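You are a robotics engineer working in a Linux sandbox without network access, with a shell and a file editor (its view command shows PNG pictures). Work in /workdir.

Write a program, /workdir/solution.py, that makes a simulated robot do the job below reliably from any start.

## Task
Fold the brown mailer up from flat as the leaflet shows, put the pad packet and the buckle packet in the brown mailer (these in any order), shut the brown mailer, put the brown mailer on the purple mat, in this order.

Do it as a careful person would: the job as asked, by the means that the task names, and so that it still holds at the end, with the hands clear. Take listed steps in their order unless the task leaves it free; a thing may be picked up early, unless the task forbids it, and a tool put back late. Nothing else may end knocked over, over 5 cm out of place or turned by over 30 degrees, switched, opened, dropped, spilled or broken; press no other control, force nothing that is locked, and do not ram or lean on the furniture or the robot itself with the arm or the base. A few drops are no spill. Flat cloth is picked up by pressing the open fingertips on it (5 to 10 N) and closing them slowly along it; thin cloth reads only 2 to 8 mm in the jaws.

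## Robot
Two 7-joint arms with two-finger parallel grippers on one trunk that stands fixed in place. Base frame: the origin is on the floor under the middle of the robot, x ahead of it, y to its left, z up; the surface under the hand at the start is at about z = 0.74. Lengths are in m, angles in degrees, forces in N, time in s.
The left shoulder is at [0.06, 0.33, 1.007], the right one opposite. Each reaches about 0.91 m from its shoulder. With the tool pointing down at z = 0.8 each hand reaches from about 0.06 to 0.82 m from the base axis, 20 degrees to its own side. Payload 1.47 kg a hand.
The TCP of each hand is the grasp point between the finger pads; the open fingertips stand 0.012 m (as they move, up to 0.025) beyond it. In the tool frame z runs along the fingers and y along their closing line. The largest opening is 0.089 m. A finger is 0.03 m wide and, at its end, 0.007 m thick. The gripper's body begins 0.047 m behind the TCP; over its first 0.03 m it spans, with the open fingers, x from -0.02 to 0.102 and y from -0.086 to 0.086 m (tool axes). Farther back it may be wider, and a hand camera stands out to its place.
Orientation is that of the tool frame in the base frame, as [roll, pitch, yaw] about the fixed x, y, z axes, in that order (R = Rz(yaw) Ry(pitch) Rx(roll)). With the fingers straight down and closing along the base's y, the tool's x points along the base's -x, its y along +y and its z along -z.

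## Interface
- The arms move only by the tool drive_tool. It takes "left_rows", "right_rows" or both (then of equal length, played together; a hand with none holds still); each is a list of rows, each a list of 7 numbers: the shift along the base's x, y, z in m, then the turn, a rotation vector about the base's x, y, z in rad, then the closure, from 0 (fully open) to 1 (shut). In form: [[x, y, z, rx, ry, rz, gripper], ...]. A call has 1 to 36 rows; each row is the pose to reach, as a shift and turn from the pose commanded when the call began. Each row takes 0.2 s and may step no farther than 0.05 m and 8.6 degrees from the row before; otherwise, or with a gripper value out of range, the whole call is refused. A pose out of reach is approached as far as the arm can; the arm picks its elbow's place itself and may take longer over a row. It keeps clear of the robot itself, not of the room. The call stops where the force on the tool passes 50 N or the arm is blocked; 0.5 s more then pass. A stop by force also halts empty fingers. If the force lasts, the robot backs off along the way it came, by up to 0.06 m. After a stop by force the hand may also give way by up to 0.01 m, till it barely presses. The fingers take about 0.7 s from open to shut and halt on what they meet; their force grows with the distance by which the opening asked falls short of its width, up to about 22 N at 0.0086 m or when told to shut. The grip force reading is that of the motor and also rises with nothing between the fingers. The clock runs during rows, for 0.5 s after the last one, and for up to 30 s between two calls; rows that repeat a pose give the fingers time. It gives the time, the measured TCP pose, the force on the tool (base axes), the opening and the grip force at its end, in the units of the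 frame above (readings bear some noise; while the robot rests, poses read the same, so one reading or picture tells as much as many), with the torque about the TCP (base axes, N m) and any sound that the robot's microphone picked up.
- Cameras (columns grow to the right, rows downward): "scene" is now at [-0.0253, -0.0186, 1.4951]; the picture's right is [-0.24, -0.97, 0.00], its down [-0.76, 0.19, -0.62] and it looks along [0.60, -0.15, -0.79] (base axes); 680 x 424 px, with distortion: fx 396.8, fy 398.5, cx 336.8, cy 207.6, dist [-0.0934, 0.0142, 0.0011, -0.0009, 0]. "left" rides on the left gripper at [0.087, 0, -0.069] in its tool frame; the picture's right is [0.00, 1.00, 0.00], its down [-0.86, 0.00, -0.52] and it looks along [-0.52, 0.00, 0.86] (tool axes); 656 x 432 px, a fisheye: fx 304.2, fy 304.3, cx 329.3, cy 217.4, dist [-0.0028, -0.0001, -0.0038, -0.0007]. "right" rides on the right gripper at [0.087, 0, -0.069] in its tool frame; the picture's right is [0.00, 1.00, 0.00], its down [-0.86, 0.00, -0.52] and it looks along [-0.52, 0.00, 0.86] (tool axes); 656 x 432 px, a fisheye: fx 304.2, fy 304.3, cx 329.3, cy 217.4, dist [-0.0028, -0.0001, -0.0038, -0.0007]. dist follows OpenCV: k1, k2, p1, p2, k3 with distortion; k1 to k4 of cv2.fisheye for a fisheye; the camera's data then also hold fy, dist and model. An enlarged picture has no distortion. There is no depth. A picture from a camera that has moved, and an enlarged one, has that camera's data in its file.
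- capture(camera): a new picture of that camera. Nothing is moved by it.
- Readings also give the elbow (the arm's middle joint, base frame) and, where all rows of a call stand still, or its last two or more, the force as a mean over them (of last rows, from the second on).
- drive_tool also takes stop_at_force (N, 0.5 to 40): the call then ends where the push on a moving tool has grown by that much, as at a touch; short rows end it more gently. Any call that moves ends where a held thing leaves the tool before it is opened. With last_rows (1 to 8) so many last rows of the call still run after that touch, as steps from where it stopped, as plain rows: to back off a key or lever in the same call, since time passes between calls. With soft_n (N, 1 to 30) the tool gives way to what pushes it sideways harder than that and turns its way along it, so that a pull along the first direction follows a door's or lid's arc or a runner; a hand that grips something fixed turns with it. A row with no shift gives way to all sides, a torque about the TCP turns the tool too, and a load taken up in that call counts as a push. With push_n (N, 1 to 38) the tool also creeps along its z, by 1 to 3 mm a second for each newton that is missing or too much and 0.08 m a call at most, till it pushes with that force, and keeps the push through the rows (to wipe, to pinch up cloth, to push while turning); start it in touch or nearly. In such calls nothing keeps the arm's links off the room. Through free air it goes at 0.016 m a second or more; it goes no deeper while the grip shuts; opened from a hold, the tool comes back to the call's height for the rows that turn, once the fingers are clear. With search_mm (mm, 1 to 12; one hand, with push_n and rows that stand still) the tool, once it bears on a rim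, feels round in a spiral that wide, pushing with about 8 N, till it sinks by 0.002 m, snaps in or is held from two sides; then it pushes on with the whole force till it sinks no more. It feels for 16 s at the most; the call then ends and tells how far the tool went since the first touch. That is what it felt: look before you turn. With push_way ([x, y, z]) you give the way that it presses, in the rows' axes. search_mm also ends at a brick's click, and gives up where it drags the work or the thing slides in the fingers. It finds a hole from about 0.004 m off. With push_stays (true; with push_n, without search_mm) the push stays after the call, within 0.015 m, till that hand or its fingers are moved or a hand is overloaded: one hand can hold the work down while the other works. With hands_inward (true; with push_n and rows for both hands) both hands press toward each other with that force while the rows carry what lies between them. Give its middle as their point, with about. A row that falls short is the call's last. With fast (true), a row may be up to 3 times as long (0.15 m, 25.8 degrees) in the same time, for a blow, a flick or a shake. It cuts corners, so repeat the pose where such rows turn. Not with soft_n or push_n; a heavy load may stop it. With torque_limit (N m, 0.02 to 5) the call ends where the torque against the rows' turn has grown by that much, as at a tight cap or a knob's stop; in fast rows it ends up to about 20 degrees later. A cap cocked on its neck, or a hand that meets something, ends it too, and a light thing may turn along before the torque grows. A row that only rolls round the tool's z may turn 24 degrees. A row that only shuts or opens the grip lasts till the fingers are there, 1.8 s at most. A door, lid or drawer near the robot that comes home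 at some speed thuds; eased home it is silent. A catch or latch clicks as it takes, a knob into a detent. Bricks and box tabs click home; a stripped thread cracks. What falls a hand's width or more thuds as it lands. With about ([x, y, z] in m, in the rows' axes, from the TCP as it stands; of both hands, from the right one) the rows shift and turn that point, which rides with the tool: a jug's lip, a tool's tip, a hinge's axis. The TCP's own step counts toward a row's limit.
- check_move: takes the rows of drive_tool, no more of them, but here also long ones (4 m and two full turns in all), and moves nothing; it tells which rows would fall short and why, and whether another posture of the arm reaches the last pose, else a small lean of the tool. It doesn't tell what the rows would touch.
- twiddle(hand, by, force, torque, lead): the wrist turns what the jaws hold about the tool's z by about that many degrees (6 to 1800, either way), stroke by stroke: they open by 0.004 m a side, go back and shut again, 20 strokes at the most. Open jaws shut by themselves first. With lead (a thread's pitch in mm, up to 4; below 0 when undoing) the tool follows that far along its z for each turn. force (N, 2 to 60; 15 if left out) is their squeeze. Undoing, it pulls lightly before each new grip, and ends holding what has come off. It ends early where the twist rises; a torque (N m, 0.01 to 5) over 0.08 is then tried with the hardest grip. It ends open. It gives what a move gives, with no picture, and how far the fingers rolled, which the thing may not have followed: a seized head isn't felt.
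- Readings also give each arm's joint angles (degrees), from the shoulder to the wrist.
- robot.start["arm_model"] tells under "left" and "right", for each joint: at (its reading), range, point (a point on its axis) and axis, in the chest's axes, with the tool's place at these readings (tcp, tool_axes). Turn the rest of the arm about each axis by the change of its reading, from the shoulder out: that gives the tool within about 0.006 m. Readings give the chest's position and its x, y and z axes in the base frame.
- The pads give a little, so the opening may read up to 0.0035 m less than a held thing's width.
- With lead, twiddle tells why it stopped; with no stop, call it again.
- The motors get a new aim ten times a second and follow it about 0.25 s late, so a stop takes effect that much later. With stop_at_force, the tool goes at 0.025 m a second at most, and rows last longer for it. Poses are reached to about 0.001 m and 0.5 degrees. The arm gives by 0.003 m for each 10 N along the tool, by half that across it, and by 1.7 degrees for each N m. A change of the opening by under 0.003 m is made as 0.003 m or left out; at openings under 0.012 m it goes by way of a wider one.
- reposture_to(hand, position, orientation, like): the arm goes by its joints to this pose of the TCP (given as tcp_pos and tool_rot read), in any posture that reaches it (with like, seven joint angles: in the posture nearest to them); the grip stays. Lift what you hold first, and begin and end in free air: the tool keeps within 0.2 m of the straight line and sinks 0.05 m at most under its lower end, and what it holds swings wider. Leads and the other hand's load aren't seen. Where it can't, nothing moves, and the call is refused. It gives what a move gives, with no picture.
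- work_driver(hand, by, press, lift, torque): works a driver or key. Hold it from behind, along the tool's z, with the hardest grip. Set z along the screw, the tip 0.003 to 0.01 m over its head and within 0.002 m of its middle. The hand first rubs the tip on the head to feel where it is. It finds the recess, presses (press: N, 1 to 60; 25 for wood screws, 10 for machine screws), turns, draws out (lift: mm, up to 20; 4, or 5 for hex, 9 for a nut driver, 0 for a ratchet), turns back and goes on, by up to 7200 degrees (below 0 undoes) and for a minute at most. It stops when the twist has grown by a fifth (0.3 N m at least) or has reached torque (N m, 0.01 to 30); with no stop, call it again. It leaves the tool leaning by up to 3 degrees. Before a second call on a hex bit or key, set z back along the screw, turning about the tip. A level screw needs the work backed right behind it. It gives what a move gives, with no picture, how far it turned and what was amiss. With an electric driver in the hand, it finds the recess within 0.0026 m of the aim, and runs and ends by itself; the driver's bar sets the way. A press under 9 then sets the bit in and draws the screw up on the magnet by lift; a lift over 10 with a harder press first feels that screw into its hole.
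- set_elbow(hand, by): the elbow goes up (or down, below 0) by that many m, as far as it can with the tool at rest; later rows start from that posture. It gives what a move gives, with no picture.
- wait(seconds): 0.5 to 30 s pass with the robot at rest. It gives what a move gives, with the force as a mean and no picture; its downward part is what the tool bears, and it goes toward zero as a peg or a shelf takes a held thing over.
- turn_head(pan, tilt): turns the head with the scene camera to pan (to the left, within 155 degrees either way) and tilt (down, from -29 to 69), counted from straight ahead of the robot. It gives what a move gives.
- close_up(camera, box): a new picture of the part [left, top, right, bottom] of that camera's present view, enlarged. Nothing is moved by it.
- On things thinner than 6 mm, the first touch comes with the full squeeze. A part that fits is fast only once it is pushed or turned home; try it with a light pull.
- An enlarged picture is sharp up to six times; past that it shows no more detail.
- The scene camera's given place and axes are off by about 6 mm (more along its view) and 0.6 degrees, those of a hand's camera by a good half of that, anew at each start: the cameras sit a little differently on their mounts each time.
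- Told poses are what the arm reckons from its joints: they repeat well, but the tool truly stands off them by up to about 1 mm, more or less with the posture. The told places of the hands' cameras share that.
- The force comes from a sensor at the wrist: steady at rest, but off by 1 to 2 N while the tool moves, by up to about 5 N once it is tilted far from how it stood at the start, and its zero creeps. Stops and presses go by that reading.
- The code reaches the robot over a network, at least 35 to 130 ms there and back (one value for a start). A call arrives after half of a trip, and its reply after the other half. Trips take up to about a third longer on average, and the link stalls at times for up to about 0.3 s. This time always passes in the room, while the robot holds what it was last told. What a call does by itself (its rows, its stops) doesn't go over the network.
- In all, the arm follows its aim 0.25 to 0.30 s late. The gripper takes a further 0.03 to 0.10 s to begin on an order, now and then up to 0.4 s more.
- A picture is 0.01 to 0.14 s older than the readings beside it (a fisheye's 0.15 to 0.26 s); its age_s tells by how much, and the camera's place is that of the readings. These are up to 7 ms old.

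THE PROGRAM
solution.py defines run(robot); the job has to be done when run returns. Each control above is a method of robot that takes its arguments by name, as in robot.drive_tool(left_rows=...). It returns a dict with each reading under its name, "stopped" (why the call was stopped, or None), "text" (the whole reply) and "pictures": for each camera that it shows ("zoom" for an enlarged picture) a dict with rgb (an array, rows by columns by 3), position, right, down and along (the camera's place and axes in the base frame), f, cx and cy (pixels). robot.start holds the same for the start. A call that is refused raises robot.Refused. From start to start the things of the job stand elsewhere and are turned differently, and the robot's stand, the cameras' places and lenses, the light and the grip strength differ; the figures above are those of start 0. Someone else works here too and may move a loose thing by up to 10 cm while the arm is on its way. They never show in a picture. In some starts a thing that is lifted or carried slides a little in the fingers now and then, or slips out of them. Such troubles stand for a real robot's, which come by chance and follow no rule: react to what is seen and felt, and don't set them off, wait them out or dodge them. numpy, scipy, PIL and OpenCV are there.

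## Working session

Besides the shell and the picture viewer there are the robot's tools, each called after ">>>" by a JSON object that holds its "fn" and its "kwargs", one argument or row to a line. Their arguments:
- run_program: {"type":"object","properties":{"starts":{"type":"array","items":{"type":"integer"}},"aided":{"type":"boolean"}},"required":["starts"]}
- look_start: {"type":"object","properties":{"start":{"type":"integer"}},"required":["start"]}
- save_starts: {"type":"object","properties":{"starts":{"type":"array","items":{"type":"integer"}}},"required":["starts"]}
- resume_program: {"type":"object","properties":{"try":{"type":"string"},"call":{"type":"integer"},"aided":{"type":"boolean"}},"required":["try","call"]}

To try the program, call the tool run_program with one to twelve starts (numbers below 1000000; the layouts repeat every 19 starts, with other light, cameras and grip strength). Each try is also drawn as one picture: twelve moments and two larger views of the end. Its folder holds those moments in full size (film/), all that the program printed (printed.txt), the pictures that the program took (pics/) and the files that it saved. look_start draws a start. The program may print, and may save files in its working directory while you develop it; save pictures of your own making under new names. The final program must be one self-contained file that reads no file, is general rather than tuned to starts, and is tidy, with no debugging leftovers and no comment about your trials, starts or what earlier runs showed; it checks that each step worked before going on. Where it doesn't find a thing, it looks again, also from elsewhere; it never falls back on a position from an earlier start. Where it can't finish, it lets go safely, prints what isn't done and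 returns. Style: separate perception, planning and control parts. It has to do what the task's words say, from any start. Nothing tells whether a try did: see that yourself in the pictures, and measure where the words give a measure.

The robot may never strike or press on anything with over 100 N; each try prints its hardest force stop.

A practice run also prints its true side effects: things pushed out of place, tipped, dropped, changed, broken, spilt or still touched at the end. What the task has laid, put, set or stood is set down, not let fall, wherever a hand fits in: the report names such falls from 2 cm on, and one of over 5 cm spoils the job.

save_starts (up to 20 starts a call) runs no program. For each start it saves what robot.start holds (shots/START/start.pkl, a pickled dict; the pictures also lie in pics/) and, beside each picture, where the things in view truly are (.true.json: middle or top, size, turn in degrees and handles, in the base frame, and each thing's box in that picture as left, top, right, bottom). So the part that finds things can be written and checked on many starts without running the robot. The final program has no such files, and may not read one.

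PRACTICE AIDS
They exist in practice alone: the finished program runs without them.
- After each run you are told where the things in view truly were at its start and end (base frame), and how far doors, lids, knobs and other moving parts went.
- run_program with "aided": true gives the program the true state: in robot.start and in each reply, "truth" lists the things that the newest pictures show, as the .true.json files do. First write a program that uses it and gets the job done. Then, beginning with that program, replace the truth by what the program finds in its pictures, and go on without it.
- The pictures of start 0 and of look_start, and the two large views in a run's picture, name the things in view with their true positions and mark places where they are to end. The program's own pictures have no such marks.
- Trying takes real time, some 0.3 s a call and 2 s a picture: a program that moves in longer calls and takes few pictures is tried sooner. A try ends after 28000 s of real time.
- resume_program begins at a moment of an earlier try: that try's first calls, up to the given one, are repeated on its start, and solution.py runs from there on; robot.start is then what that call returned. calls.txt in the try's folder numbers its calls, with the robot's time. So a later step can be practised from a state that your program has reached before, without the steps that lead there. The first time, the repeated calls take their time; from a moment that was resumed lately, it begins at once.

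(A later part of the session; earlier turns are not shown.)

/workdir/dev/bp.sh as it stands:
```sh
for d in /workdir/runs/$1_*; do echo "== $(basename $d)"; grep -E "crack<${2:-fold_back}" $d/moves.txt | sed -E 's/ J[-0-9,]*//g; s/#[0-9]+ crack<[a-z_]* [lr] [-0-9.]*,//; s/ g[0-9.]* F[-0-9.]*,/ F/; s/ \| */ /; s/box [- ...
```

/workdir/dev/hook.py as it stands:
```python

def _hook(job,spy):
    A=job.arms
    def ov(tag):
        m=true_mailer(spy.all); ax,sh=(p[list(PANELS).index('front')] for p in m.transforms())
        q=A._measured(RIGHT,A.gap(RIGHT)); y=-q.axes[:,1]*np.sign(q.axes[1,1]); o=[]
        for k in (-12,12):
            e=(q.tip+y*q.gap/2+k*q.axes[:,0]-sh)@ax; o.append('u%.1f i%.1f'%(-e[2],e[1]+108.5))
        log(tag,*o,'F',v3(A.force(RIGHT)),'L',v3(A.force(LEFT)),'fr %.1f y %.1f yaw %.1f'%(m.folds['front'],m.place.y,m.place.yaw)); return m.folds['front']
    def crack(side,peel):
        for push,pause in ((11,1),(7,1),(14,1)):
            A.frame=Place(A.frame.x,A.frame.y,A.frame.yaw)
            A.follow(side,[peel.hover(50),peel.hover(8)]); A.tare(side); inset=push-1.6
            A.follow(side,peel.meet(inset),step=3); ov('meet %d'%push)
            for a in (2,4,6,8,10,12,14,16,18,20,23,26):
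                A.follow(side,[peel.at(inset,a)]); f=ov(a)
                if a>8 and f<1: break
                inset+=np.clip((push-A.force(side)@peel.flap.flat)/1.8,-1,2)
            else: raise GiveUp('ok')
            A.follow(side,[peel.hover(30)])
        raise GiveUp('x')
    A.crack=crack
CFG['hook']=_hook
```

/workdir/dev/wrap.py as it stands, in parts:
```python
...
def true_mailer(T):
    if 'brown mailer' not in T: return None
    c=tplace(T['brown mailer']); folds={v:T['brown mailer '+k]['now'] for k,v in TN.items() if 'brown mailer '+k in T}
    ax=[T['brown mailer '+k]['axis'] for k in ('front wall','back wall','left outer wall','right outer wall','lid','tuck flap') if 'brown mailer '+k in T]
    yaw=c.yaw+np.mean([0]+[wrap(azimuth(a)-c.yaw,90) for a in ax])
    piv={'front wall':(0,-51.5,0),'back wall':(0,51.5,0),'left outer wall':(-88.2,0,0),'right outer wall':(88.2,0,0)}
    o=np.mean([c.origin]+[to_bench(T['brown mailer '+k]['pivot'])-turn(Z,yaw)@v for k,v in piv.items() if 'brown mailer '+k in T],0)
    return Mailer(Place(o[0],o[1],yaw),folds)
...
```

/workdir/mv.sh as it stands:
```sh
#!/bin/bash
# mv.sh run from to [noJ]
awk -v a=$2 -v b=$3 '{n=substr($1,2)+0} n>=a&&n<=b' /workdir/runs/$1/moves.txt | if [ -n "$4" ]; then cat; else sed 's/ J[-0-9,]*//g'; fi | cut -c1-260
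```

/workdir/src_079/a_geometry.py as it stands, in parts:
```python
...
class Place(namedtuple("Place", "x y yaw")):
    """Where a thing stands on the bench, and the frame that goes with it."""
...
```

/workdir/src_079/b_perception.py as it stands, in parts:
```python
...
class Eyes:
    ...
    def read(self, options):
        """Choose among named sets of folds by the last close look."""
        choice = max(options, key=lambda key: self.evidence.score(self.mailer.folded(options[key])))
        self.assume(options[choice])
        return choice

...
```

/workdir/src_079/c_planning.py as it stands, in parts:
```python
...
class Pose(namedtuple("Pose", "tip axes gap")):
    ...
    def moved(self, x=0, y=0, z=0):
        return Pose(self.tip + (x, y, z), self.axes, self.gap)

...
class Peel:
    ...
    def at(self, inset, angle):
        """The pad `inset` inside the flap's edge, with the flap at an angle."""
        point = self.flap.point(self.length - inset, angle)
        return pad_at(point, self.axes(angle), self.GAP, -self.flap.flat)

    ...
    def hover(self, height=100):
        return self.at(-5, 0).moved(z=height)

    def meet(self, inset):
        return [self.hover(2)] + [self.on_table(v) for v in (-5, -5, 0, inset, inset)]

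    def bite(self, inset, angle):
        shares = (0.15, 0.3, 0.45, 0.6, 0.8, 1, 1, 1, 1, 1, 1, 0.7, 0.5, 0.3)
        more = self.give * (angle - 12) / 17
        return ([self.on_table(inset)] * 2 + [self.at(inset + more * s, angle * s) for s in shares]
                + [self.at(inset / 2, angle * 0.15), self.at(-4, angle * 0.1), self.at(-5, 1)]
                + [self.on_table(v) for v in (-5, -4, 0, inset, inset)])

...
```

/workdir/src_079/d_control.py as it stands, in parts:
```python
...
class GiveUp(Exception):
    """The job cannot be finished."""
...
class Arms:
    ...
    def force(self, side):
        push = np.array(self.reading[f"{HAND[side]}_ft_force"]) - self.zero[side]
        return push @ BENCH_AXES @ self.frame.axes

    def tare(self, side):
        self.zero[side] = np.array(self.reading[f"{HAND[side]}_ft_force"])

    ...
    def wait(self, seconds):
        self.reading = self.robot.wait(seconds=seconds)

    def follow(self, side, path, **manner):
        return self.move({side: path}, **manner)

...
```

```bash
cd /workdir && d=$(ls -d runs/081*); echo $d; cut -c1-120 $d/log.txt
```

```text
runs/081_start160
#1 t=0 real=2 fold the front wall up
  #3 track 0.001 err -1.0,-0.5,-0.2
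  #9 track 0.001 err -1.0,-0.4,-0.2
meet 11 u-0.3 i0.5 u-0.3 i0.6 F -0.2,-12.4,6.1 L 0.5,-0.0,23.1 fr -0.0 y 387.8 yaw 1.1
2 u-0.7 i0.2 u-0.8 i-0.1 F 0.3,-8.3,0.1 L -0.3,0.6,23.0 fr 0.5 y 389.6 yaw 1.8
4 u-0.4 i0.3 u-0.5 i-0.1 F 0.9,-9.9,0.1 L 0.7,1.3,22.5 fr 2.0 y 390.8 yaw 2.2
6 u-0.6 i0.5 u-0.8 i0.1 F 0.6,-10.0,-0.4 L 0.6,0.9,22.6 fr 2.9 y 390.8 yaw 2.2
8 u-0.7 i0.6 u-0.8 i0.2 F 0.9,-9.9,-0.5 L 0.6,1.2,22.5 fr 3.9 y 390.8 yaw 2.2
10 u-0.6 i0.5 u-0.8 i0.1 F 0.7,-10.5,-0.7 L 0.7,1.9,22.6 fr 5.5 y 391.4 yaw 2.2
12 u-0.7 i0.7 u-0.8 i0.3 F 0.5,-10.9,-1.1 L 0.5,2.1,22.3 fr 7.4 y 391.8 yaw 2.2
14 u-0.8 i1.0 u-0.9 i0.6 F 0.8,-10.0,-1.2 L 0.7,2.2,22.3 fr 8.5 y 391.8 yaw 2.2
16 u-0.4 i0.7 u-0.6 i0.4 F 0.6,-11.1,-1.0 L 0.5,2.4,22.3 fr 9.8 y 392.4 yaw 2.2
18 u-0.6 i0.8 u-0.7 i0.4 F 0.6,-10.9,-1.2 L 0.6,2.2,22.1 fr 11.6 y 392.4 yaw 2.2
20 u-0.8 i0.7 u-1.0 i0.3 F 0.5,-11.0,-1.5 L 0.5,2.5,22.1 fr 12.3 y 392.6 yaw 2.2
23 u-0.7 i0.9 u-0.8 i0.5 F 0.4,-10.8,-1.8 L 0.5,2.5,22.1 fr 15.0 y 392.6 yaw 2.2
26 u-0.9 i1.3 u-1.0 i0.9 F 0.1,-11.0,-1.6 L 0.7,2.7,21.8 fr 16.8 y 392.6 yaw 2.2
GIVEUP ok
```

```bash
cd /workdir && for d in 080_start160 080_start163 080_start164 080_start167 079_start154; do echo == $d; grep -h "crack<fold_back\|crack<roll_side" runs/$d/moves.txt | awk '{split($4,p,","); if(p[3]<6) printf "%s %s z%s %s %s %s %s; ", $1,substr($2,12,1) $3,p[3],$6,$9,$10,$11} END{print ""}' | sed 's/box [-0-9.,]*//g;s/  */ /g'; done; ./mv.sh 080_start164 110 115
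```

```text
== 080_start160
#284 br z4.1 F-0.9,4.2,1.7 ; #285 br z4.3 F-0.8,3.6,2.2 ; #286 br z4.0 F-1.0,4.6,1.6 ; #287 br z3.9 F-0.6,3.3,1.8 back=2 ; #288 br z3.8 F-0.9,3.9,1.6 ; #349 sr z4.0 F4.4,-1.0,5.9 ; #350 sr z3.9 F4.5,-2.2,6.4 ; #384 sl z4.2 F-2.9,-1.1,6.3 ; #385 sl z3.9 F-3.5,-0.9,6.4 ; 
== 080_start163
#108 br z3.3 F-1.0,4.2,-0.3 ; #109 br z3.5 F-0.7,4.7,1.0 ; #110 br z3.3 F0.1,4.0,0.4 ; #111 br z3.4 F-1.4,4.4,0.8 back=3 ; #112 br z3.4 F-0.7,4.7,0.8 ; #172 sr z4.1 F3.4,0.0,4.9 ; #173 sr z4.1 F3.7,-1.3,5.5 ; #208 sl z3.8 F-5.4,-1.4,6.9 ; #209 sl z3.9 F-4.0,-1.2,7.1 ; 
== 080_start164
#109 br z3.6 F-1.1,4.8,1.3 ; #110 br z3.5 F-1.3,4.8,1.7 ; #111 br z3.5 F-1.9,5.5,0.9 ; #112 br z3.5 F-1.3,3.3,1.7 back=3 ; #113 br z3.7 F-1.1,7.2,1.4 ; #134 br z3.6 F-1.1,4.5,1.8 ; #135 br z3.6 F-1.4,4.8,1.1 ; #136 br z3.7 F-0.9,4.3,2.9 ; #137 br z3.7 F-1.3,4.3,2.9 ; #138 br z3.7 F-1.1,4.3,2.7 ; #197 sr z4.1 F4.2,-0.4,5.2 ; #198 sr z4.1 F4.0,-0.4,5.5 ; #234 sl z3.8 F-3.9,-0.1,7.1 ; #235 sl z3.9 F-4.5,-1.3,7.3 ; 
== 080_start167
#122 br z4.5 F-1.0,3.6,2.7 ; #123 br z4.7 F-1.7,5.6,2.2 ; #124 br z4.9 F-1.7,5.3,2.4 ; #125 br z4.6 F-1.2,3.6,3.4 back=2 ; #126 br z4.7 F-1.6,4.1,2.9 ; #185 sr z4.5 F3.7,-0.3,5.5 ; #186 sr z4.4 F5.6,-2.0,6.0 ; #220 sl z4.1 F-3.5,-0.6,6.9 ; #221 sl z4.1 F-3.9,-1.5,7.2 ; 
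== 079_start154
#107 br z4.0 F-0.5,5.7,1.1 ; #108 br z4.0 F-1.4,5.3,0.8 ; #109 br z4.0 F-1.5,4.9,0.9 ; #110 br z4.1 F-1.3,4.5,1.5 back=3 ; #111 br z4.1 F-1.2,4.2,1.0 ; #163 sr z4.1 F4.3,0.6,5.2 ; #164 sr z4.1 F4.0,-0.7,5.5 ; #199 sl z4.5 F-2.7,0.2,5.5 ; #200 sl z4.6 F-4.1,0.6,5.7 ; 
#110 crack<fold_back r 91.7,163.3,3.5 g61.2 F-1.3,4.8,1.7 | 
#111 crack<fold_back r 91.3,162.7,3.5 g61.2 F-1.9,5.5,0.9 |  box 0.2,450.4,-2.2
#112 crack<fold_back r 91.3,162.2,3.5 g60.9 F-1.3,3.3,1.7 | back=3
#113 crack<fold_back r 91.8,162.5,3.7 g59.1 F-1.1,7.2,1.4 |  box 1.0,449.8,-3.4
#114 crack<fold_back r 92.3,159.4,29.6 g58.5 F-0.1,5.2,0.1 | back=11 lid=3
#115 crack<fold_back r 92.7,149.8,54.6 g61.5 F1.2,1.0,-1.2 | back=18 lid=8
```

```bash
cd /workdir && python3 - <<'EOF'
s=open('dev/hook.py').read()
a=s.index('    def crack'); b=s.index('    A.crack=crack')
s=s[:a]+'''    def crack(side,peel):
        for name in ('orig','orig','light','light','slow','slow','orig'):
            p=true_mailer(spy.all).place; A.frame=Place(p.x-1,p.y-.4,p.yaw-.2)
            A.follow(side,[peel.hover(20),peel.hover(8)]); A.tare(side); inset=9.4
            up=1.8 if name=='light' else 0
            A.follow(side,[q.moved(z=up) for q in peel.meet(inset)],step=3); ov(name+' meet')
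            inset+=np.clip((11-A.force(side)@peel.flap.flat)/1.6,-2,4)
            b=peel.bite(inset,12)
            pre=[peel.at(inset,a) for a in (0,0,.5,1,1,1.5)] if name=='slow' else [q.moved(z=up) for q in b[:2]]
            A.follow(side,pre+b[2:9]); ov('   top')
            A.wait(2); ov('   wait')
            A.follow(side,b[13:19])
        raise GiveUp('x')
'''+s[b:]
open('dev/hook.py','w').write(s)
EOF
./mk "truth=False,tries=2" 080_start160 "front wall"
```

```text
resume at call 88
```

>>> {"fn": "resume_program", "kwargs": {
  "try": "080_start160",
  "call": 88,
  "aided": true
}}

```text
start 160: the program ran to its end; ended at 265 s after 44 calls; force stops 0; side effects: spares box is still touched; picture: runs/082_start160/film.png
truly, at the start (base frame, m): brown mailer middle [0.43, -0.156, 0.742], turned -60.0 degrees; pad packet middle [0.345, 0.15, 0.748], turned 4.0 degrees; brown mailer inside top [0.434, -0.154, 0.743], turned -60.0 degrees; buckle packet middle [0.55, 0.197, 0.748], turned -36.0 degrees; purple mat top [0.47, -0.45, 0.742], turned -90.0 degrees; brown mailer left inner wall middle [0.34, 0.0, 0.742], turned to 0.0 degrees (shut 90.0, open 0.0); brown mailer left wall top middle [0.355, -0.027, 0.742], turned to 0.0 degrees (shut 90.0, open 0.0); brown mailer left back ear middle [0.444, -0.024, 0.742], turned to 0.0 degrees (shut 90.0, open 0.0); brown mailer left outer wall middle [0.371, -0.055, 0.742], turned to 0.0 degrees (shut 90.0, open 0.0); brown mailer right front ear middle [0.416, -0.288, 0.742], turned to -0.0 degrees (shut 90.0, open 0.0); brown mailer left lid wing middle [0.518, 0.008, 0.742], turned to 0.0 degrees (shut 90.0, open 0.0); brown mailer front wall middle [0.361, -0.196, 0.742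], turned to -0.0 degrees (shut 90.0, open 0.0); brown mailer right outer wall middle [0.489, -0.257, 0.742], turned to 1.1 degrees (shut 90.0, open 0.0); brown mailer right wall top middle [0.505, -0.285, 0.743], turned to 0.0 degrees (shut 90.0, open 0.0); brown mailer left front ear middle [0.308, -0.102, 0.742], turned to 0.0 degrees (shut 90.0, open 0.0); brown mailer right inner wall middle [0.52, -0.311, 0.743], turned to 0.0 degrees (shut 90.0, open 0.0)
truly, at the end (base frame, m): brown mailer middle [0.395, 0.0, 0.741], turned -86.0 degrees; pad packet middle [0.468, 0.286, 0.748], turned 4.0 degrees; brown mailer inside top [0.399, 0.0, 0.743], turned -86.0 degrees; buckle packet middle [0.59, 0.332, 0.748], turned -36.0 degrees; brown mailer front wall middle [0.316, -0.006, 0.742], turned to 1.3 degrees (shut 90.0, open 0.0); brown mailer back wall middle [0.475, 0.005, 0.742], turned to 0.1 degrees (shut 90.0, open 0.0); brown mailer right front ear middle [0.324, -0.113, 0.742], turned to 0.0 degrees (shut 90.0, open 0.0); brown mailer left back ear middle [0.466, 0.112, 0.742], turned to 0.3 degrees (shut 90.0, open 0.0); brown mailer left outer wall middle [0.387, 0.117, 0.742], turned to 0.5 degrees (shut 90.0, open 0.0); brown mailer right outer wall middle [0.403, -0.117, 0.742], turned to 0.1 degrees (shut 90.0, open 0.0); brown mailer right back ear middle [0.481, -0.102, 0.742], turned to 0.2 degrees (shut 90.0, open 0.0); brown mailer lid middle [0.553, 0.011, 0.742], turned to -0.1 degrees (shut 90.0, open 0.0); brown mailer left front ear middle [0.309, 0.102, 0.742], turned to 0.0 degrees (shut 90.0, open 0.0); brown mailer left wall top middle [0.385, 0.148, 0.742], turned to -0.0 degrees (shut 90.0, open 0.0); brown mailer right wall top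 middle [0.405, -0.149, 0.742], turned to 0.2 degrees (shut 90.0, open 0.0); brown mailer left lid wing middle [0.547, 0.108, 0.742], turned to 0.2 degrees (shut 90.0, open 0.0)
truly, parts that move: brown mailer left inner wall turns from 90 (shut) to 0 (open) degrees: 0 at the start, 0 to 0 on the way, 0 at the end; brown mailer left wall top turns from 90 (shut) to 0 (open) degrees: 0 at the start, 0 to 0 on the way, -0 at the end; brown mailer left back ear turns from 90 (shut) to 0 (open) degrees: 0 at the start, 0 to 0.3 on the way, 0.3 at the end; brown mailer left outer wall turns from 90 (shut) to 0 (open) degrees: 0 at the start, 0 to 0.6 on the way, 0.5 at the end; brown mailer right front ear turns from 90 (shut) to 0 (open) degrees: -0 at the start, -0 to -0 on the way, 0 at the end; brown mailer left lid wing turns from 90 (shut) to 0 (open) degrees: 0 at the start, 0 to 0.2 on the way, 0.2 at the end; brown mailer front wall turns from 90 (shut) to 0 (open) degrees: -0 at the start, -0 to 9.8 on the way, 1.3 at the end; brown mailer right outer wall turns from 90 (shut) to 0 (open) degrees: 1.1 at the start, -0 to 1.1 on the way, 0.1 at the end
```

```bash
cd /workdir && d=$(ls -d runs/082*); cut -c1-120 $d/log.txt
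```

```text
#1 t=0 real=1 fold the front wall up
  #3 track 0.001 err -1.0,-0.5,-0.2
  #8 track 0.001 err -1.0,-0.3,-0.2
orig meet u-0.6 i0.4 u-0.6 i0.4 F 0.0,-12.0,5.9 L 0.3,-0.5,23.3 fr -0.0 y 387.4 yaw 1.1
   top u-0.8 i0.1 u-0.9 i-0.0 F 0.8,-6.1,-1.8 L -1.1,0.5,23.3 fr 7.9 y 389.8 yaw 1.8
   wait u-0.8 i0.3 u-0.9 i0.1 F 0.7,-5.9,-1.6 L -0.9,0.7,23.3 fr 8.0 y 389.8 yaw 1.8
orig meet u0.4 i0.5 u0.3 i0.6 F 1.4,-12.7,6.8 L -1.0,0.9,22.8 fr 1.0 y 389.8 yaw 1.8
   top u0.3 i0.7 u0.2 i0.5 F -0.9,-8.3,-1.1 L -0.7,1.8,22.9 fr 9.3 y 391.4 yaw 2.2
   wait u0.3 i0.8 u0.2 i0.6 F -0.7,-7.9,-1.3 L -0.3,1.8,22.6 fr 9.3 y 391.4 yaw 2.2
light meet u0.4 i0.1 u0.3 i0.2 F 0.5,-11.8,3.7 L -0.4,1.9,22.6 fr 1.1 y 391.6 yaw 2.2
   top u0.7 i0.7 u0.5 i0.7 F 0.6,-10.0,-0.9 L -0.1,2.6,22.2 fr 8.7 y 392.2 yaw 2.4
   wait u0.7 i0.8 u0.5 i0.8 F 0.6,-9.5,-1.0 L -0.0,2.8,22.4 fr 8.7 y 392.2 yaw 2.4
light meet u0.6 i0.7 u0.6 i0.7 F 0.4,-12.2,3.7 L 0.1,2.9,22.1 fr 1.2 y 392.2 yaw 2.4
   top u0.5 i0.6 u0.4 i0.4 F -0.5,-9.7,-0.9 L 0.4,3.5,21.6 fr 9.4 y 393.0 yaw 2.9
   wait u0.5 i0.3 u0.4 i0.1 F -0.5,-9.4,-1.2 L 0.5,3.4,21.7 fr 9.4 y 393.4 yaw 2.9
slow meet u0.6 i0.0 u0.6 i0.1 F -0.4,-13.4,7.2 L 0.4,3.6,21.6 fr 1.2 y 393.4 yaw 2.9
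   top u0.6 i0.8 u0.5 i0.6 F -1.0,-10.0,-1.3 L 0.9,3.9,21.2 fr 9.2 y 393.8 yaw 3.4
   wait u0.7 i0.7 u0.6 i0.5 F -1.0,-9.8,-1.2 L 0.9,3.8,21.5 fr 9.2 y 394.0 yaw 3.4
slow meet u0.7 i0.4 u0.6 i0.4 F 1.1,-13.6,7.8 L 0.8,4.1,21.2 fr 1.1 y 394.0 yaw 3.4
   top u0.7 i0.8 u0.5 i0.7 F -1.4,-9.4,-1.5 L 1.4,4.2,21.2 fr 9.8 y 394.6 yaw 3.5
   wait u0.7 i0.9 u0.5 i0.8 F -1.4,-9.3,-1.4 L 1.2,4.2,21.5 fr 9.8 y 394.6 yaw 3.5
orig meet u0.6 i0.4 u0.6 i0.5 F 1.2,-13.1,8.0 L 1.0,4.4,21.0 fr 1.2 y 394.6 yaw 3.5
   top u0.6 i0.7 u0.4 i0.6 F -1.1,-9.6,-1.4 L 1.3,4.5,20.9 fr 9.4 y 395.0 yaw 4.0
   wait u0.6 i0.6 u0.5 i0.5 F -0.9,-9.5,-1.3 L 1.2,4.5,21.0 fr 9.4 y 395.2 yaw 4.0
GIVEUP x
```

```bash
cd /workdir && ls && ls dev && cat mk && diff -r src src_079 && echo same
```

```text
__pycache__
dev
dump.py
ed
geo.py
last.sh
log.sh
mk
mv.sh
ortho.py
pics
runs
shots
solution.py
src
src_074
src_075
src_077
src_079
start0
sub.py
sum.sh
tile.py
bp.sh
bp2.sh
col.py
col2.py
cr.py
e1.py
e2.py
e3.py
e4.py
e5.py
e6.py
e7.py
fc.py
fk.py
hook.py
hook_peel.py
inside.py
kin.py
kin2.py
lib.py
lidst.py
mk
model.py
over.py
per.py
pk3.py
pk4.py
r.py
reads.py
rp.py
st.py
wrap.py
#!/bin/bash
# mk final | mk "cfg python" [run step]
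cd /workdir; cat src/[a-e]_*.py > solution.py
if [ "$1" != final ]; then cat dev/wrap.py >> solution.py; [ -f dev/hook.py ] && cat dev/hook.py >> solution.py; echo "CFG.update($1)" >> solution.py
 if [ -n "$2" ]; then l=$(grep "'what': '[a-z ]*$3" runs/$2*/states.txt | head -1); echo "CFG.update(resume=$l)" >> solution.py; base=$(cat runs/$2*/base 2>/dev/null || echo 0); echo "resume at call $(( $(echo "$l" | sed "s/{'n': \([0-9]*\).*/\1/") + base ))"; fi
fi; python3 -m py_compile solution.py
same
```

```bash
cd /workdir && mv dev/hook.py dev/hook_front.py && grep -n "FRONT_PEEL\|class Peel\|def crack\|def bite\|BACK_PEEL\|_PEEL" src/*.py
```

```text
src/c_planning.py:116:class Peel:
src/c_planning.py:156:    def bite(self, inset, angle):
src/c_planning.py:275:FRONT_PEEL = Peel((29, -51.5), -Y, 57, camera=0,
src/c_planning.py:277:BACK_PEEL = Peel((101, 51.5), Y, 143, camera=-19.5,
src/c_planning.py:279:SIDE_PEEL = {side: Peel((88.2 * side, -27), side * X, 119.3, camera=-90, bites=[(14, 5)],
src/c_planning.py:308:    peel = FRONT_PEEL
src/c_planning.py:317:    peel = BACK_PEEL
src/d_control.py:203:    def crack(self, side, peel):
src/e_job.py:239:            arms.repose(RIGHT, FRONT_PEEL.hover().moved(x=90))
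src/e_job.py:240:            arms.crack(RIGHT, FRONT_PEEL)
src/e_job.py:241:            arms.follow(RIGHT, [FRONT_PEEL.hover(z).moved(y=-3) for z in (14, 100)])
src/e_job.py:245:        arms.repose(RIGHT, FRONT_PEEL.hover().moved(x=90))
src/e_job.py:260:            arms.repose(RIGHT, BACK_PEEL.hover().moved(x=60, y=-40))
src/e_job.py:261:            arms.crack(RIGHT, BACK_PEEL)
src/e_job.py:262:            arms.raise_flap(RIGHT, BACK_PEEL, 95)
src/e_job.py:318:        arms, peel = self.arms, SIDE_PEEL[side]
```

```bash
cd /workdir && wc -l src/*.py && cat src/d_control.py
```

```text
  158 src/a_geometry.py
  556 src/b_perception.py
  595 src/c_planning.py
  242 src/d_control.py
  593 src/e_job.py
 2144 total
# ================================================================================================
# Control
# ================================================================================================

class Hitch(Exception):
    """A step went wrong in a way that a new try may mend."""


class GiveUp(Exception):
    """The job cannot be finished."""


def fingertip_length(gap):
    """From the TCP to the fingertips, which reach farther as the jaws shut."""
    return np.sqrt(55.0 ** 2 - (gap / 2 - 9) ** 2) - 29.9


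def tcp_of(pose):
    """A bench pose as the robot takes it: the TCP's position and axes in the base frame."""
    return to_base(pose.tip - fingertip_length(pose.gap) * pose.axes[:, 2]), BENCH_AXES @ pose.axes


class Arms:
    """Moves both hands through poses given in `frame`."""

    def __init__(self, robot):
        self.robot, self.reading, self.frame = robot, robot.start, BENCH
        self.aims = {side: self._measured(side, self.gap(side)) for side in HAND}
        self.zero = {side: np.zeros(3) for side in HAND}

    def _measured(self, side, gap):
        angles = self.reading[f"{HAND[side]}_tool_rot"]
        axes = BENCH_AXES.T @ Rotation.from_euler("xyz", angles, degrees=True).as_matrix()
        tcp = to_bench(self.reading[f"{HAND[side]}_tcp_pos"])
        return Pose(tcp + fingertip_length(gap) * axes[:, 2], axes, gap)

    def gap(self, side):
        return 1000 * self.reading[f"{HAND[side]}_finger_gap"]

    def on_wall(self, side):
        """Whether the jaws hold three layers of card."""
        return 7.5 < self.gap(side) < 12

    def aimed(self, side):
        return self.aims[side].into(self.frame)

    def relaxed(self, side):
        """The pose at which the hand would stand as it does but press on nothing."""
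        return self._measured(side, self.aims[side].gap).into(self.frame)

    def force(self, side):
        push = np.array(self.reading[f"{HAND[side]}_ft_force"]) - self.zero[side]
        return push @ BENCH_AXES @ self.frame.axes

    def tare(self, side):
        self.zero[side] = np.array(self.reading[f"{HAND[side]}_ft_force"])

    def heard(self, sound):
        return re.search(f"heard.*{sound}", self.reading["text"]) is not None

    def wait(self, seconds):
        self.reading = self.robot.wait(seconds=seconds)

    def follow(self, side, path, **manner):
        return self.move({side: path}, **manner)

    def probe(self, paths):
        """Move where the fingers should meet nothing, and stop if they do."""
        if self.move(paths, step=5, stop_at_force=8):
            raise Hitch("a finger came down on something")

    def move(self, paths, step=35, swing=8, holding=False, **options):
        """Play paths, by side, together. Tells whether a touch (stop_at_force) ended them."""
        rows = self._rows(paths, step, swing)
        while rows:
            count = 1
            while count < min(len(rows), 36) and all(
                    self.aims[side].angle_to(pose) < 170 for side, pose in rows[count].items()):
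                count += 1
            self.reading = self.robot.drive_tool(**options, **{
                f"{HAND[side]}_rows": [self._row(side, row[side]) for row in rows[:count]]
                for side in rows[0]})
            why = self.reading["stopped"]
            if not why and "out of reach" not in self.reading["text"]:
                self.aims.update(rows[count - 1])
                rows = rows[count:]
                continue
            at_row = re.search(r"row (\d+)", why or "")
            done = min(int(at_row.group(1)), count) if at_row else count
            resting = {side: self.aims[side] for side in HAND if side not in rows[0]}
            self._resume_from(rows[:done], resting)
            if not why:
                missed = [self.aims[side].tip - rows[done - 1][side].tip for side in paths]
                if np.linalg.norm(missed, axis=1).max() > 12:
                    raise Hitch("a pose is out of reach")
                rows = rows[done:]
            elif "left the tool" in why:
                if holding:
                    raise Hitch("the load slipped from the fingers")
                rows = [{**resting, **row} for row in rows[done - 1:]]
            elif "stop_at_force" in options:
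                return True
            else:
                raise Hitch(why)
        return False

    def _rows(self, paths, step, swing):
        """The paths as bench poses, with as many in between as the steps' limits call for."""
        rows, last = [], {side: self.aims[side] for side in paths}
        for index in range(max(map(len, paths.values()))):
            goal = {side: path[min(index, len(path) - 1)].out_of(self.frame)
                    for side, path in paths.items()}
            count = int(np.ceil(max(
                max(np.linalg.norm(pose.tip - last[side].tip) / step, 1,
                    pose.angle_to(last[side]) / swing, abs(pose.gap - last[side].gap) / 25)
                for side, pose in goal.items()) - 1e-6))
            rows += [{side: last[side].toward(goal[side], (k + 1) / count) for side in paths}
                     for k in range(count)]
            last = goal
        return rows

    def _row(self, side, pose):
        (start, start_axes), (end, end_axes) = tcp_of(self.aims[side]), tcp_of(pose)
        closure = np.clip(1 - pose.gap / FULL_GAP, 0, 1)
        return np.r_[end - start, turn_between(start_axes, end_axes), closure].tolist()

    def _resume_from(self, rows, resting):
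        """After a call that fell short, take over the poses that the robot now holds."""
        if "now the measured one" in self.reading["text"]:
            self.aims.update({side: self._measured(side, resting[side].gap) for side in resting})
        for side, pose in rows[-1].items():
            measured = self._measured(side, pose.gap)
            if "row's line" in self.reading["text"]:
                line = [self.aims[side]] + [row[side] for row in rows]
                measured = min((a.toward(b, s) for a, b in zip(line, line[1:])
                                for s in np.linspace(0, 1, 21)),
                               key=lambda p: np.linalg.norm(p.tip - measured.tip))
            self.aims[side] = measured

    def repose(self, side, pose, posture=None, frame=None):
        """Go through free air by the joints, into a known posture. The jaws stay as they are."""
        goal = pose.out_of(frame or self.frame).but(gap=self.aims[side].gap)
        for higher in (0, 8, 20):
            pose = goal.moved(z=higher)
            position, axes = tcp_of(pose)
            with suppress(self.robot.Refused):
                self.reading = self.robot.reposture_to(
                    hand=HAND[side], position=position.tolist(),
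                    orientation=Rotation.from_matrix(axes).as_euler("xyz", degrees=True).tolist(),
                    like=[float(angle) for angle in posture or elbow_out(side, pose)])
                break
        else:
            raise Hitch("the arm finds no way to its next pose")
        self.aims[side] = self._measured(side, pose.gap) if self.reading["stopped"] else pose
        if self.reading["stopped"]:
            raise Hitch(self.reading["stopped"])

    def stand_aside(self, *sides):
        """Wait beside the mailer, or out of the head's view if it is not before the robot."""
        if self.frame.near(USUAL_PLACE, 130, 45):
            self._wait_at(sides, ASIDE, self.frame._replace(yaw=0))
        else:
            self.clear_view(*sides)

    def clear_view(self, *sides):
        self._wait_at(sides, OUT_OF_VIEW, BENCH)

    def _wait_at(self, sides, pose, frame):
        """A change of posture swings the hand about, so the hand first rises along a line."""
        for side in sides:
            here, there = self.aims[side], pose.on(side).out_of(frame)
            if np.linalg.norm(there.tip - here.tip) > 10:
                if here.tip[2] < 230:
                    with suppress(Hitch):
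                        self.follow(side, [here.but(*there.tip).into(self.frame)], step=45)
                self.repose(side, there, WIDE_POSTURE, BENCH)

    def retreat(self, side):
        """Open a hand where it is, draw it back and stand it aside."""
        if self.aimed(side).tip[2] < 150:
            eased = self.relaxed(side).but(gap=np.clip(self.gap(side) + 12, 25, FULL_GAP))
            with suppress(Hitch):
                self.follow(side, [eased] * 3 + [eased.backed(90)])
        self.stand_aside(side)

    def press(self, side, pose, force):
        """Come down on a point from above and bear on it, without pushing it sideways."""
        touching = pose.moved(z=finger_reach(pose.axes, -Z, pose.gap))
        self.tare(side)
        self.follow(side, [touching.moved(z=z) for z in (25, 6, 1, -3)])
        for _ in range(3):
            felt = self.force(side)
            deeper = np.clip((force - felt[2]) / 2.2, -3, 5)
            if abs(deeper) < 1 and np.linalg.norm(felt[:2]) < 2:
                break
            yielding = felt[:2] / 2 * (1 + deeper / max(felt[2] / 2.2, 2))
            self.follow(side, [self.aimed(side).moved(*yielding, -deeper)] * 2)

    def lift(self, side, height):
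        eased = self.aimed(side).but(*self.relaxed(side).tip)
        self.follow(side, [eased, eased.moved(z=4), eased.but(z=max(height, eased.tip[2] + 4))])

    def crack(self, side, peel):
        """Break the crease of a flap that lies flat, which leaves its edge off the table."""
        self.follow(side, [peel.hover(50), peel.hover(8)])
        self.tare(side)
        inset = peel.bites[0][1] - 1.6
        self.follow(side, peel.meet(inset), step=3)
        level = self.relaxed(side).tip[2]
        for count, (angle, push) in enumerate(peel.bites + peel.bites[-1:] * 3):
            riding = self.relaxed(side).tip[2] > level + 1.2
            if count >= len(peel.bites) and not riding:
                break
            inset += np.clip((push - self.force(side) @ peel.flap.flat) / 1.6, -2, 4) * (not riding)
            self.follow(side, peel.bite(inset, angle))
        inset += min(0, peel.push / 1.6 - self.force(side) @ peel.flap.flat / 1.8)
        for quarter in range(4):
            self.follow(side, peel.lift(inset, quarter))
            push = self.force(side) @ peel.flap.along(peel.crack * (quarter + 1) / 4)
            if push < 1:
                self.lift(side, 100)
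                raise Hitch("the pad lost the flap's edge")
            inset += peel.give / 4 + np.clip((peel.push - push) / 2, -1.5, 2.5)
        self.follow(side, peel.lower(inset), step=10)

    def raise_flap(self, side, peel, angle):
        """Get a pad well under the edge of a cracked flap and carry the flap up."""
        inset = 3
        self.follow(side, peel.engage(inset))
        while self.force(side) @ peel.flap.flat < 1.5 and inset < 9:
            inset += 2
            self.follow(side, peel.engage(inset)[-2:])
        inset += np.clip((peel.push - self.force(side) @ peel.flap.flat) / 2, -1.5, 1.5)
        self.follow(side, peel.raise_to(angle, inset))

    def crease(self, side, bend, leave, seconds):
        """Overbend a panel and hold it there, so that the card takes a set."""
        self.follow(side, bend)
        self.wait(seconds)
        self.follow(side, leave)
```

```bash
cd /workdir && sed -n 105,200p src/c_planning.py && sed -n 270,330p src/c_planning.py
```

```text
        return self.flat * cosd(angle) + self.folding * sind(angle)

    def point(self, radius, angle, behind=HALF_CARD):
        return self.hinge + radius * self.along(angle) - behind * self.along(angle + 90)

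    def pushed(self, axes, radius, angle):
        """Shut fingers against the panel's outer face."""
        behind = HALF_CARD + finger_reach(axes, self.along(angle + 90))
        return Pose(self.point(radius, angle, behind), axes)


class Peel:
    """Lifting a flap off the table by the friction of one pad on the flap's free edge.

    Each of the `bites`, a small lift with a given force on the edge, leaves the edge a little
    higher on the pad. A lift to `crack` with the force `push` then breaks the fresh crease, while
    the pad moves in by `give` to follow a flap that bends.
    """

    GAP, LEAN = 60, 7

    def __init__(self, hinge, outward, length, camera, bites, crack, push, give):
        self.flap = Flap(np.array([*hinge, HALF_CARD]), outward, Z)
        self.length, self.camera = length, camera
        self.bites, self.crack, self.push, self.give = bites, crack, push, give

    def axes(self, angle):
        x = turn(np.cross(self.flap.flat, Z), angle) @ heading(self.camera)
        z = -self.flap.along(90 - self.LEAN)
        z = unit(z - x * (x @ z))
        return np.stack([x, np.cross(z, x), z], 1)

    def at(self, inset, angle):
        """The pad `inset` inside the flap's edge, with the flap at an angle."""
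        point = self.flap.point(self.length - inset, angle)
        return pad_at(point, self.axes(angle), self.GAP, -self.flap.flat)

    def on_table(self, inset):
        return self.at(inset, 0).moved(z=-1.5)

    def under(self, angle, overlap, inset):
        """The flap's edge resting `overlap` up the pad."""
        pose = self.at(0, angle)
        return pose.moved(*(overlap * pose.axes[:, 2] - inset * self.flap.flat))

    def hover(self, height=100):
        return self.at(-5, 0).moved(z=height)

    def meet(self, inset):
        return [self.hover(2)] + [self.on_table(v) for v in (-5, -5, 0, inset, inset)]

    def bite(self, inset, angle):
        shares = (0.15, 0.3, 0.45, 0.6, 0.8, 1, 1, 1, 1, 1, 1, 0.7, 0.5, 0.3)
        more = self.give * (angle - 12) / 17
        return ([self.on_table(inset)] * 2 + [self.at(inset + more * s, angle * s) for s in shares]
                + [self.at(inset / 2, angle * 0.15), self.at(-4, angle * 0.1), self.at(-5, 1)]
                + [self.on_table(v) for v in (-5, -4, 0, inset, inset)])

    def lift(self, inset, quarter):
        return [self.at(inset + self.give * share / 4, self.crack * (quarter + share) / 4)
                for share in (0.25, 0.5, 0.75, 1)]

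    def lower(self, inset):
        insets = *(inset * np.array([1, 1, 0.9, 0.8, 0.6, 0.3, 0])), -5
        angles = self.crack * np.array([1, 1, 0.8, 0.6, 0.45, 0.3, 0.25, 0.2])
        return [self.at(v, a) for v, a in zip(insets, angles)]

    def engage(self, inset):
        return [self.under(3.5, 6, -7)] * 3 + [self.under(4, 6, v) for v in (-2, inset, inset)]

    def raise_to(self, end, inset):
        return [self.under(a, 6 + max(0, a - 32) / 5, inset * cosd(a))
                for a in (4, *np.linspace(4, end, 22))]


# --- Moving the blank ---------------------------------------------------------------------------

NOTCH, NOTCH_ANGLE = np.array([132, 53, 0]), 24
SMALL_TURN = 15


def work_place(mat, free_depth, table_front):
    """Where the blank is folded: squarely before the robot, clear of mat and leaflet.

    On a far table its front wall overhangs well, so that no pad catches on the table's edge.
    """
    y = min(USUAL_PLACE.y, free_depth - 282)
    if table_front > 320:
        y = np.clip(y, table_front + 66, table_front + 88)
    return Place(min(0, mat.x - MAT_SIZE[0] / 2 - 235), y, 0)


def tray_place(free_depth):
    """With its lid up the tray needs less room, and can stand where the arms are not cramped."""
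    return Place(0, min(USUAL_PLACE.y, free_depth - 205), 0)

FRONT_HOLD = Pose((12, 24, 3), aim(-23, 157, 52), 30)
BACK_HOLD = Pose((30, -13, 3), aim(-95, 195, 30))  # in line with the push on the wing
FLAP_HOLD = Pose((-170, 0, 3), aim(0, 180, 40), 70)
FRONT_PINCH = Pose((25, -51.5, 32), aim(180))
FLOOR_HOLD = Pose((-45, -3, 3), aim(-70, 200, 28))
FRONT_PEEL = Peel((29, -51.5), -Y, 57, camera=0,
                  bites=[(12, 11), (21, 10.5)], crack=40, push=10, give=0)
BACK_PEEL = Peel((101, 51.5), Y, 143, camera=-19.5,
                 bites=[(20, 6.5), (24, 5.5), (29, 5.5), (29, 5)], crack=44, push=4.2, give=3)
SIDE_PEEL = {side: Peel((88.2 * side, -27), side * X, 119.3, camera=-90, bites=[(14, 5)],
                        crack=44, push=4, give=4) for side in HAND}
ROLL_SHAPES = {"flat": (0, 0, 0), "cracked": (10, 7, 1), "sagging": (45, 8, 3),
               "bent": (47, 52, 8), "sprung": (51, 44, 63), "rolled": (90, 85, 95)}


def wall_shapes(name):
    """The folds that go with each angle of the front or back wall, below 0 for a tipped floor.

    Overbending a wall has turned its ears outward.
    """
    ears = [f"{word} {name} ear" for word in HAND.values()]
    tipped = range(-38, -5, 4) if name == "back" else ()
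    return {a: {name: abs(a), "floor": max(-a, 0), **dict.fromkeys(ears, -25 * (a > 60))}
            for a in (*tipped, *range(0, 51, 2), *range(70, 111, 2))}


def roll_folds(side, shape):
    return {f"{HAND[side]} {name}": angle
            for name, angle in zip(("wall", "crest", "liner"), ROLL_SHAPES[shape])}


def wall(way, x):
    """The front (-1) or back (+1) wall, at one point of its crease."""
    return Flap(np.array([x, 51.5 * way, HALF_CARD]), way * Y, Z)


def front_crease():
    """Paths that overbend the front wall, so that it springs back upright, and that leave it."""
    peel = FRONT_PEEL
    bend = [peel.hover(), peel.hover(20), peel.at(-5, 2)]
    bend += [peel.under(a, 6 + a / 30, 6 * cosd(a)) for a in range(8, 90, 8)]
    bend += [peel.at(10, a) for a in range(100, 165, 8)]
    leave = [peel.at(10, a) for a in (145, 125, 105, 85, 75)] + [peel.at(10, 75).moved(60, 0, 70)]
    return [[pose.moved(x=35) for pose in path] for path in (bend, leave)]


def back_release():
    peel = BACK_PEEL
    return ([peel.under(a, 18, 0) for a in range(85, 30, -10)]
            + [peel.under(35, 18, -20), peel.under(35, -50, -20)])


def back_crease(start, end=178):
    """Paths that lift the back wall by the lid's wing, overbend it and leave it.

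    Two things spare the lid's crease: the push slows as the wall resists more, and the fingers
    slide across the lid, not down it, to reach the wall itself.
    """
    def by_wing(angle, radius=132, x=98):
        return wall(1, x).pushed(aim(0, 0, 15), radius, angle)
```

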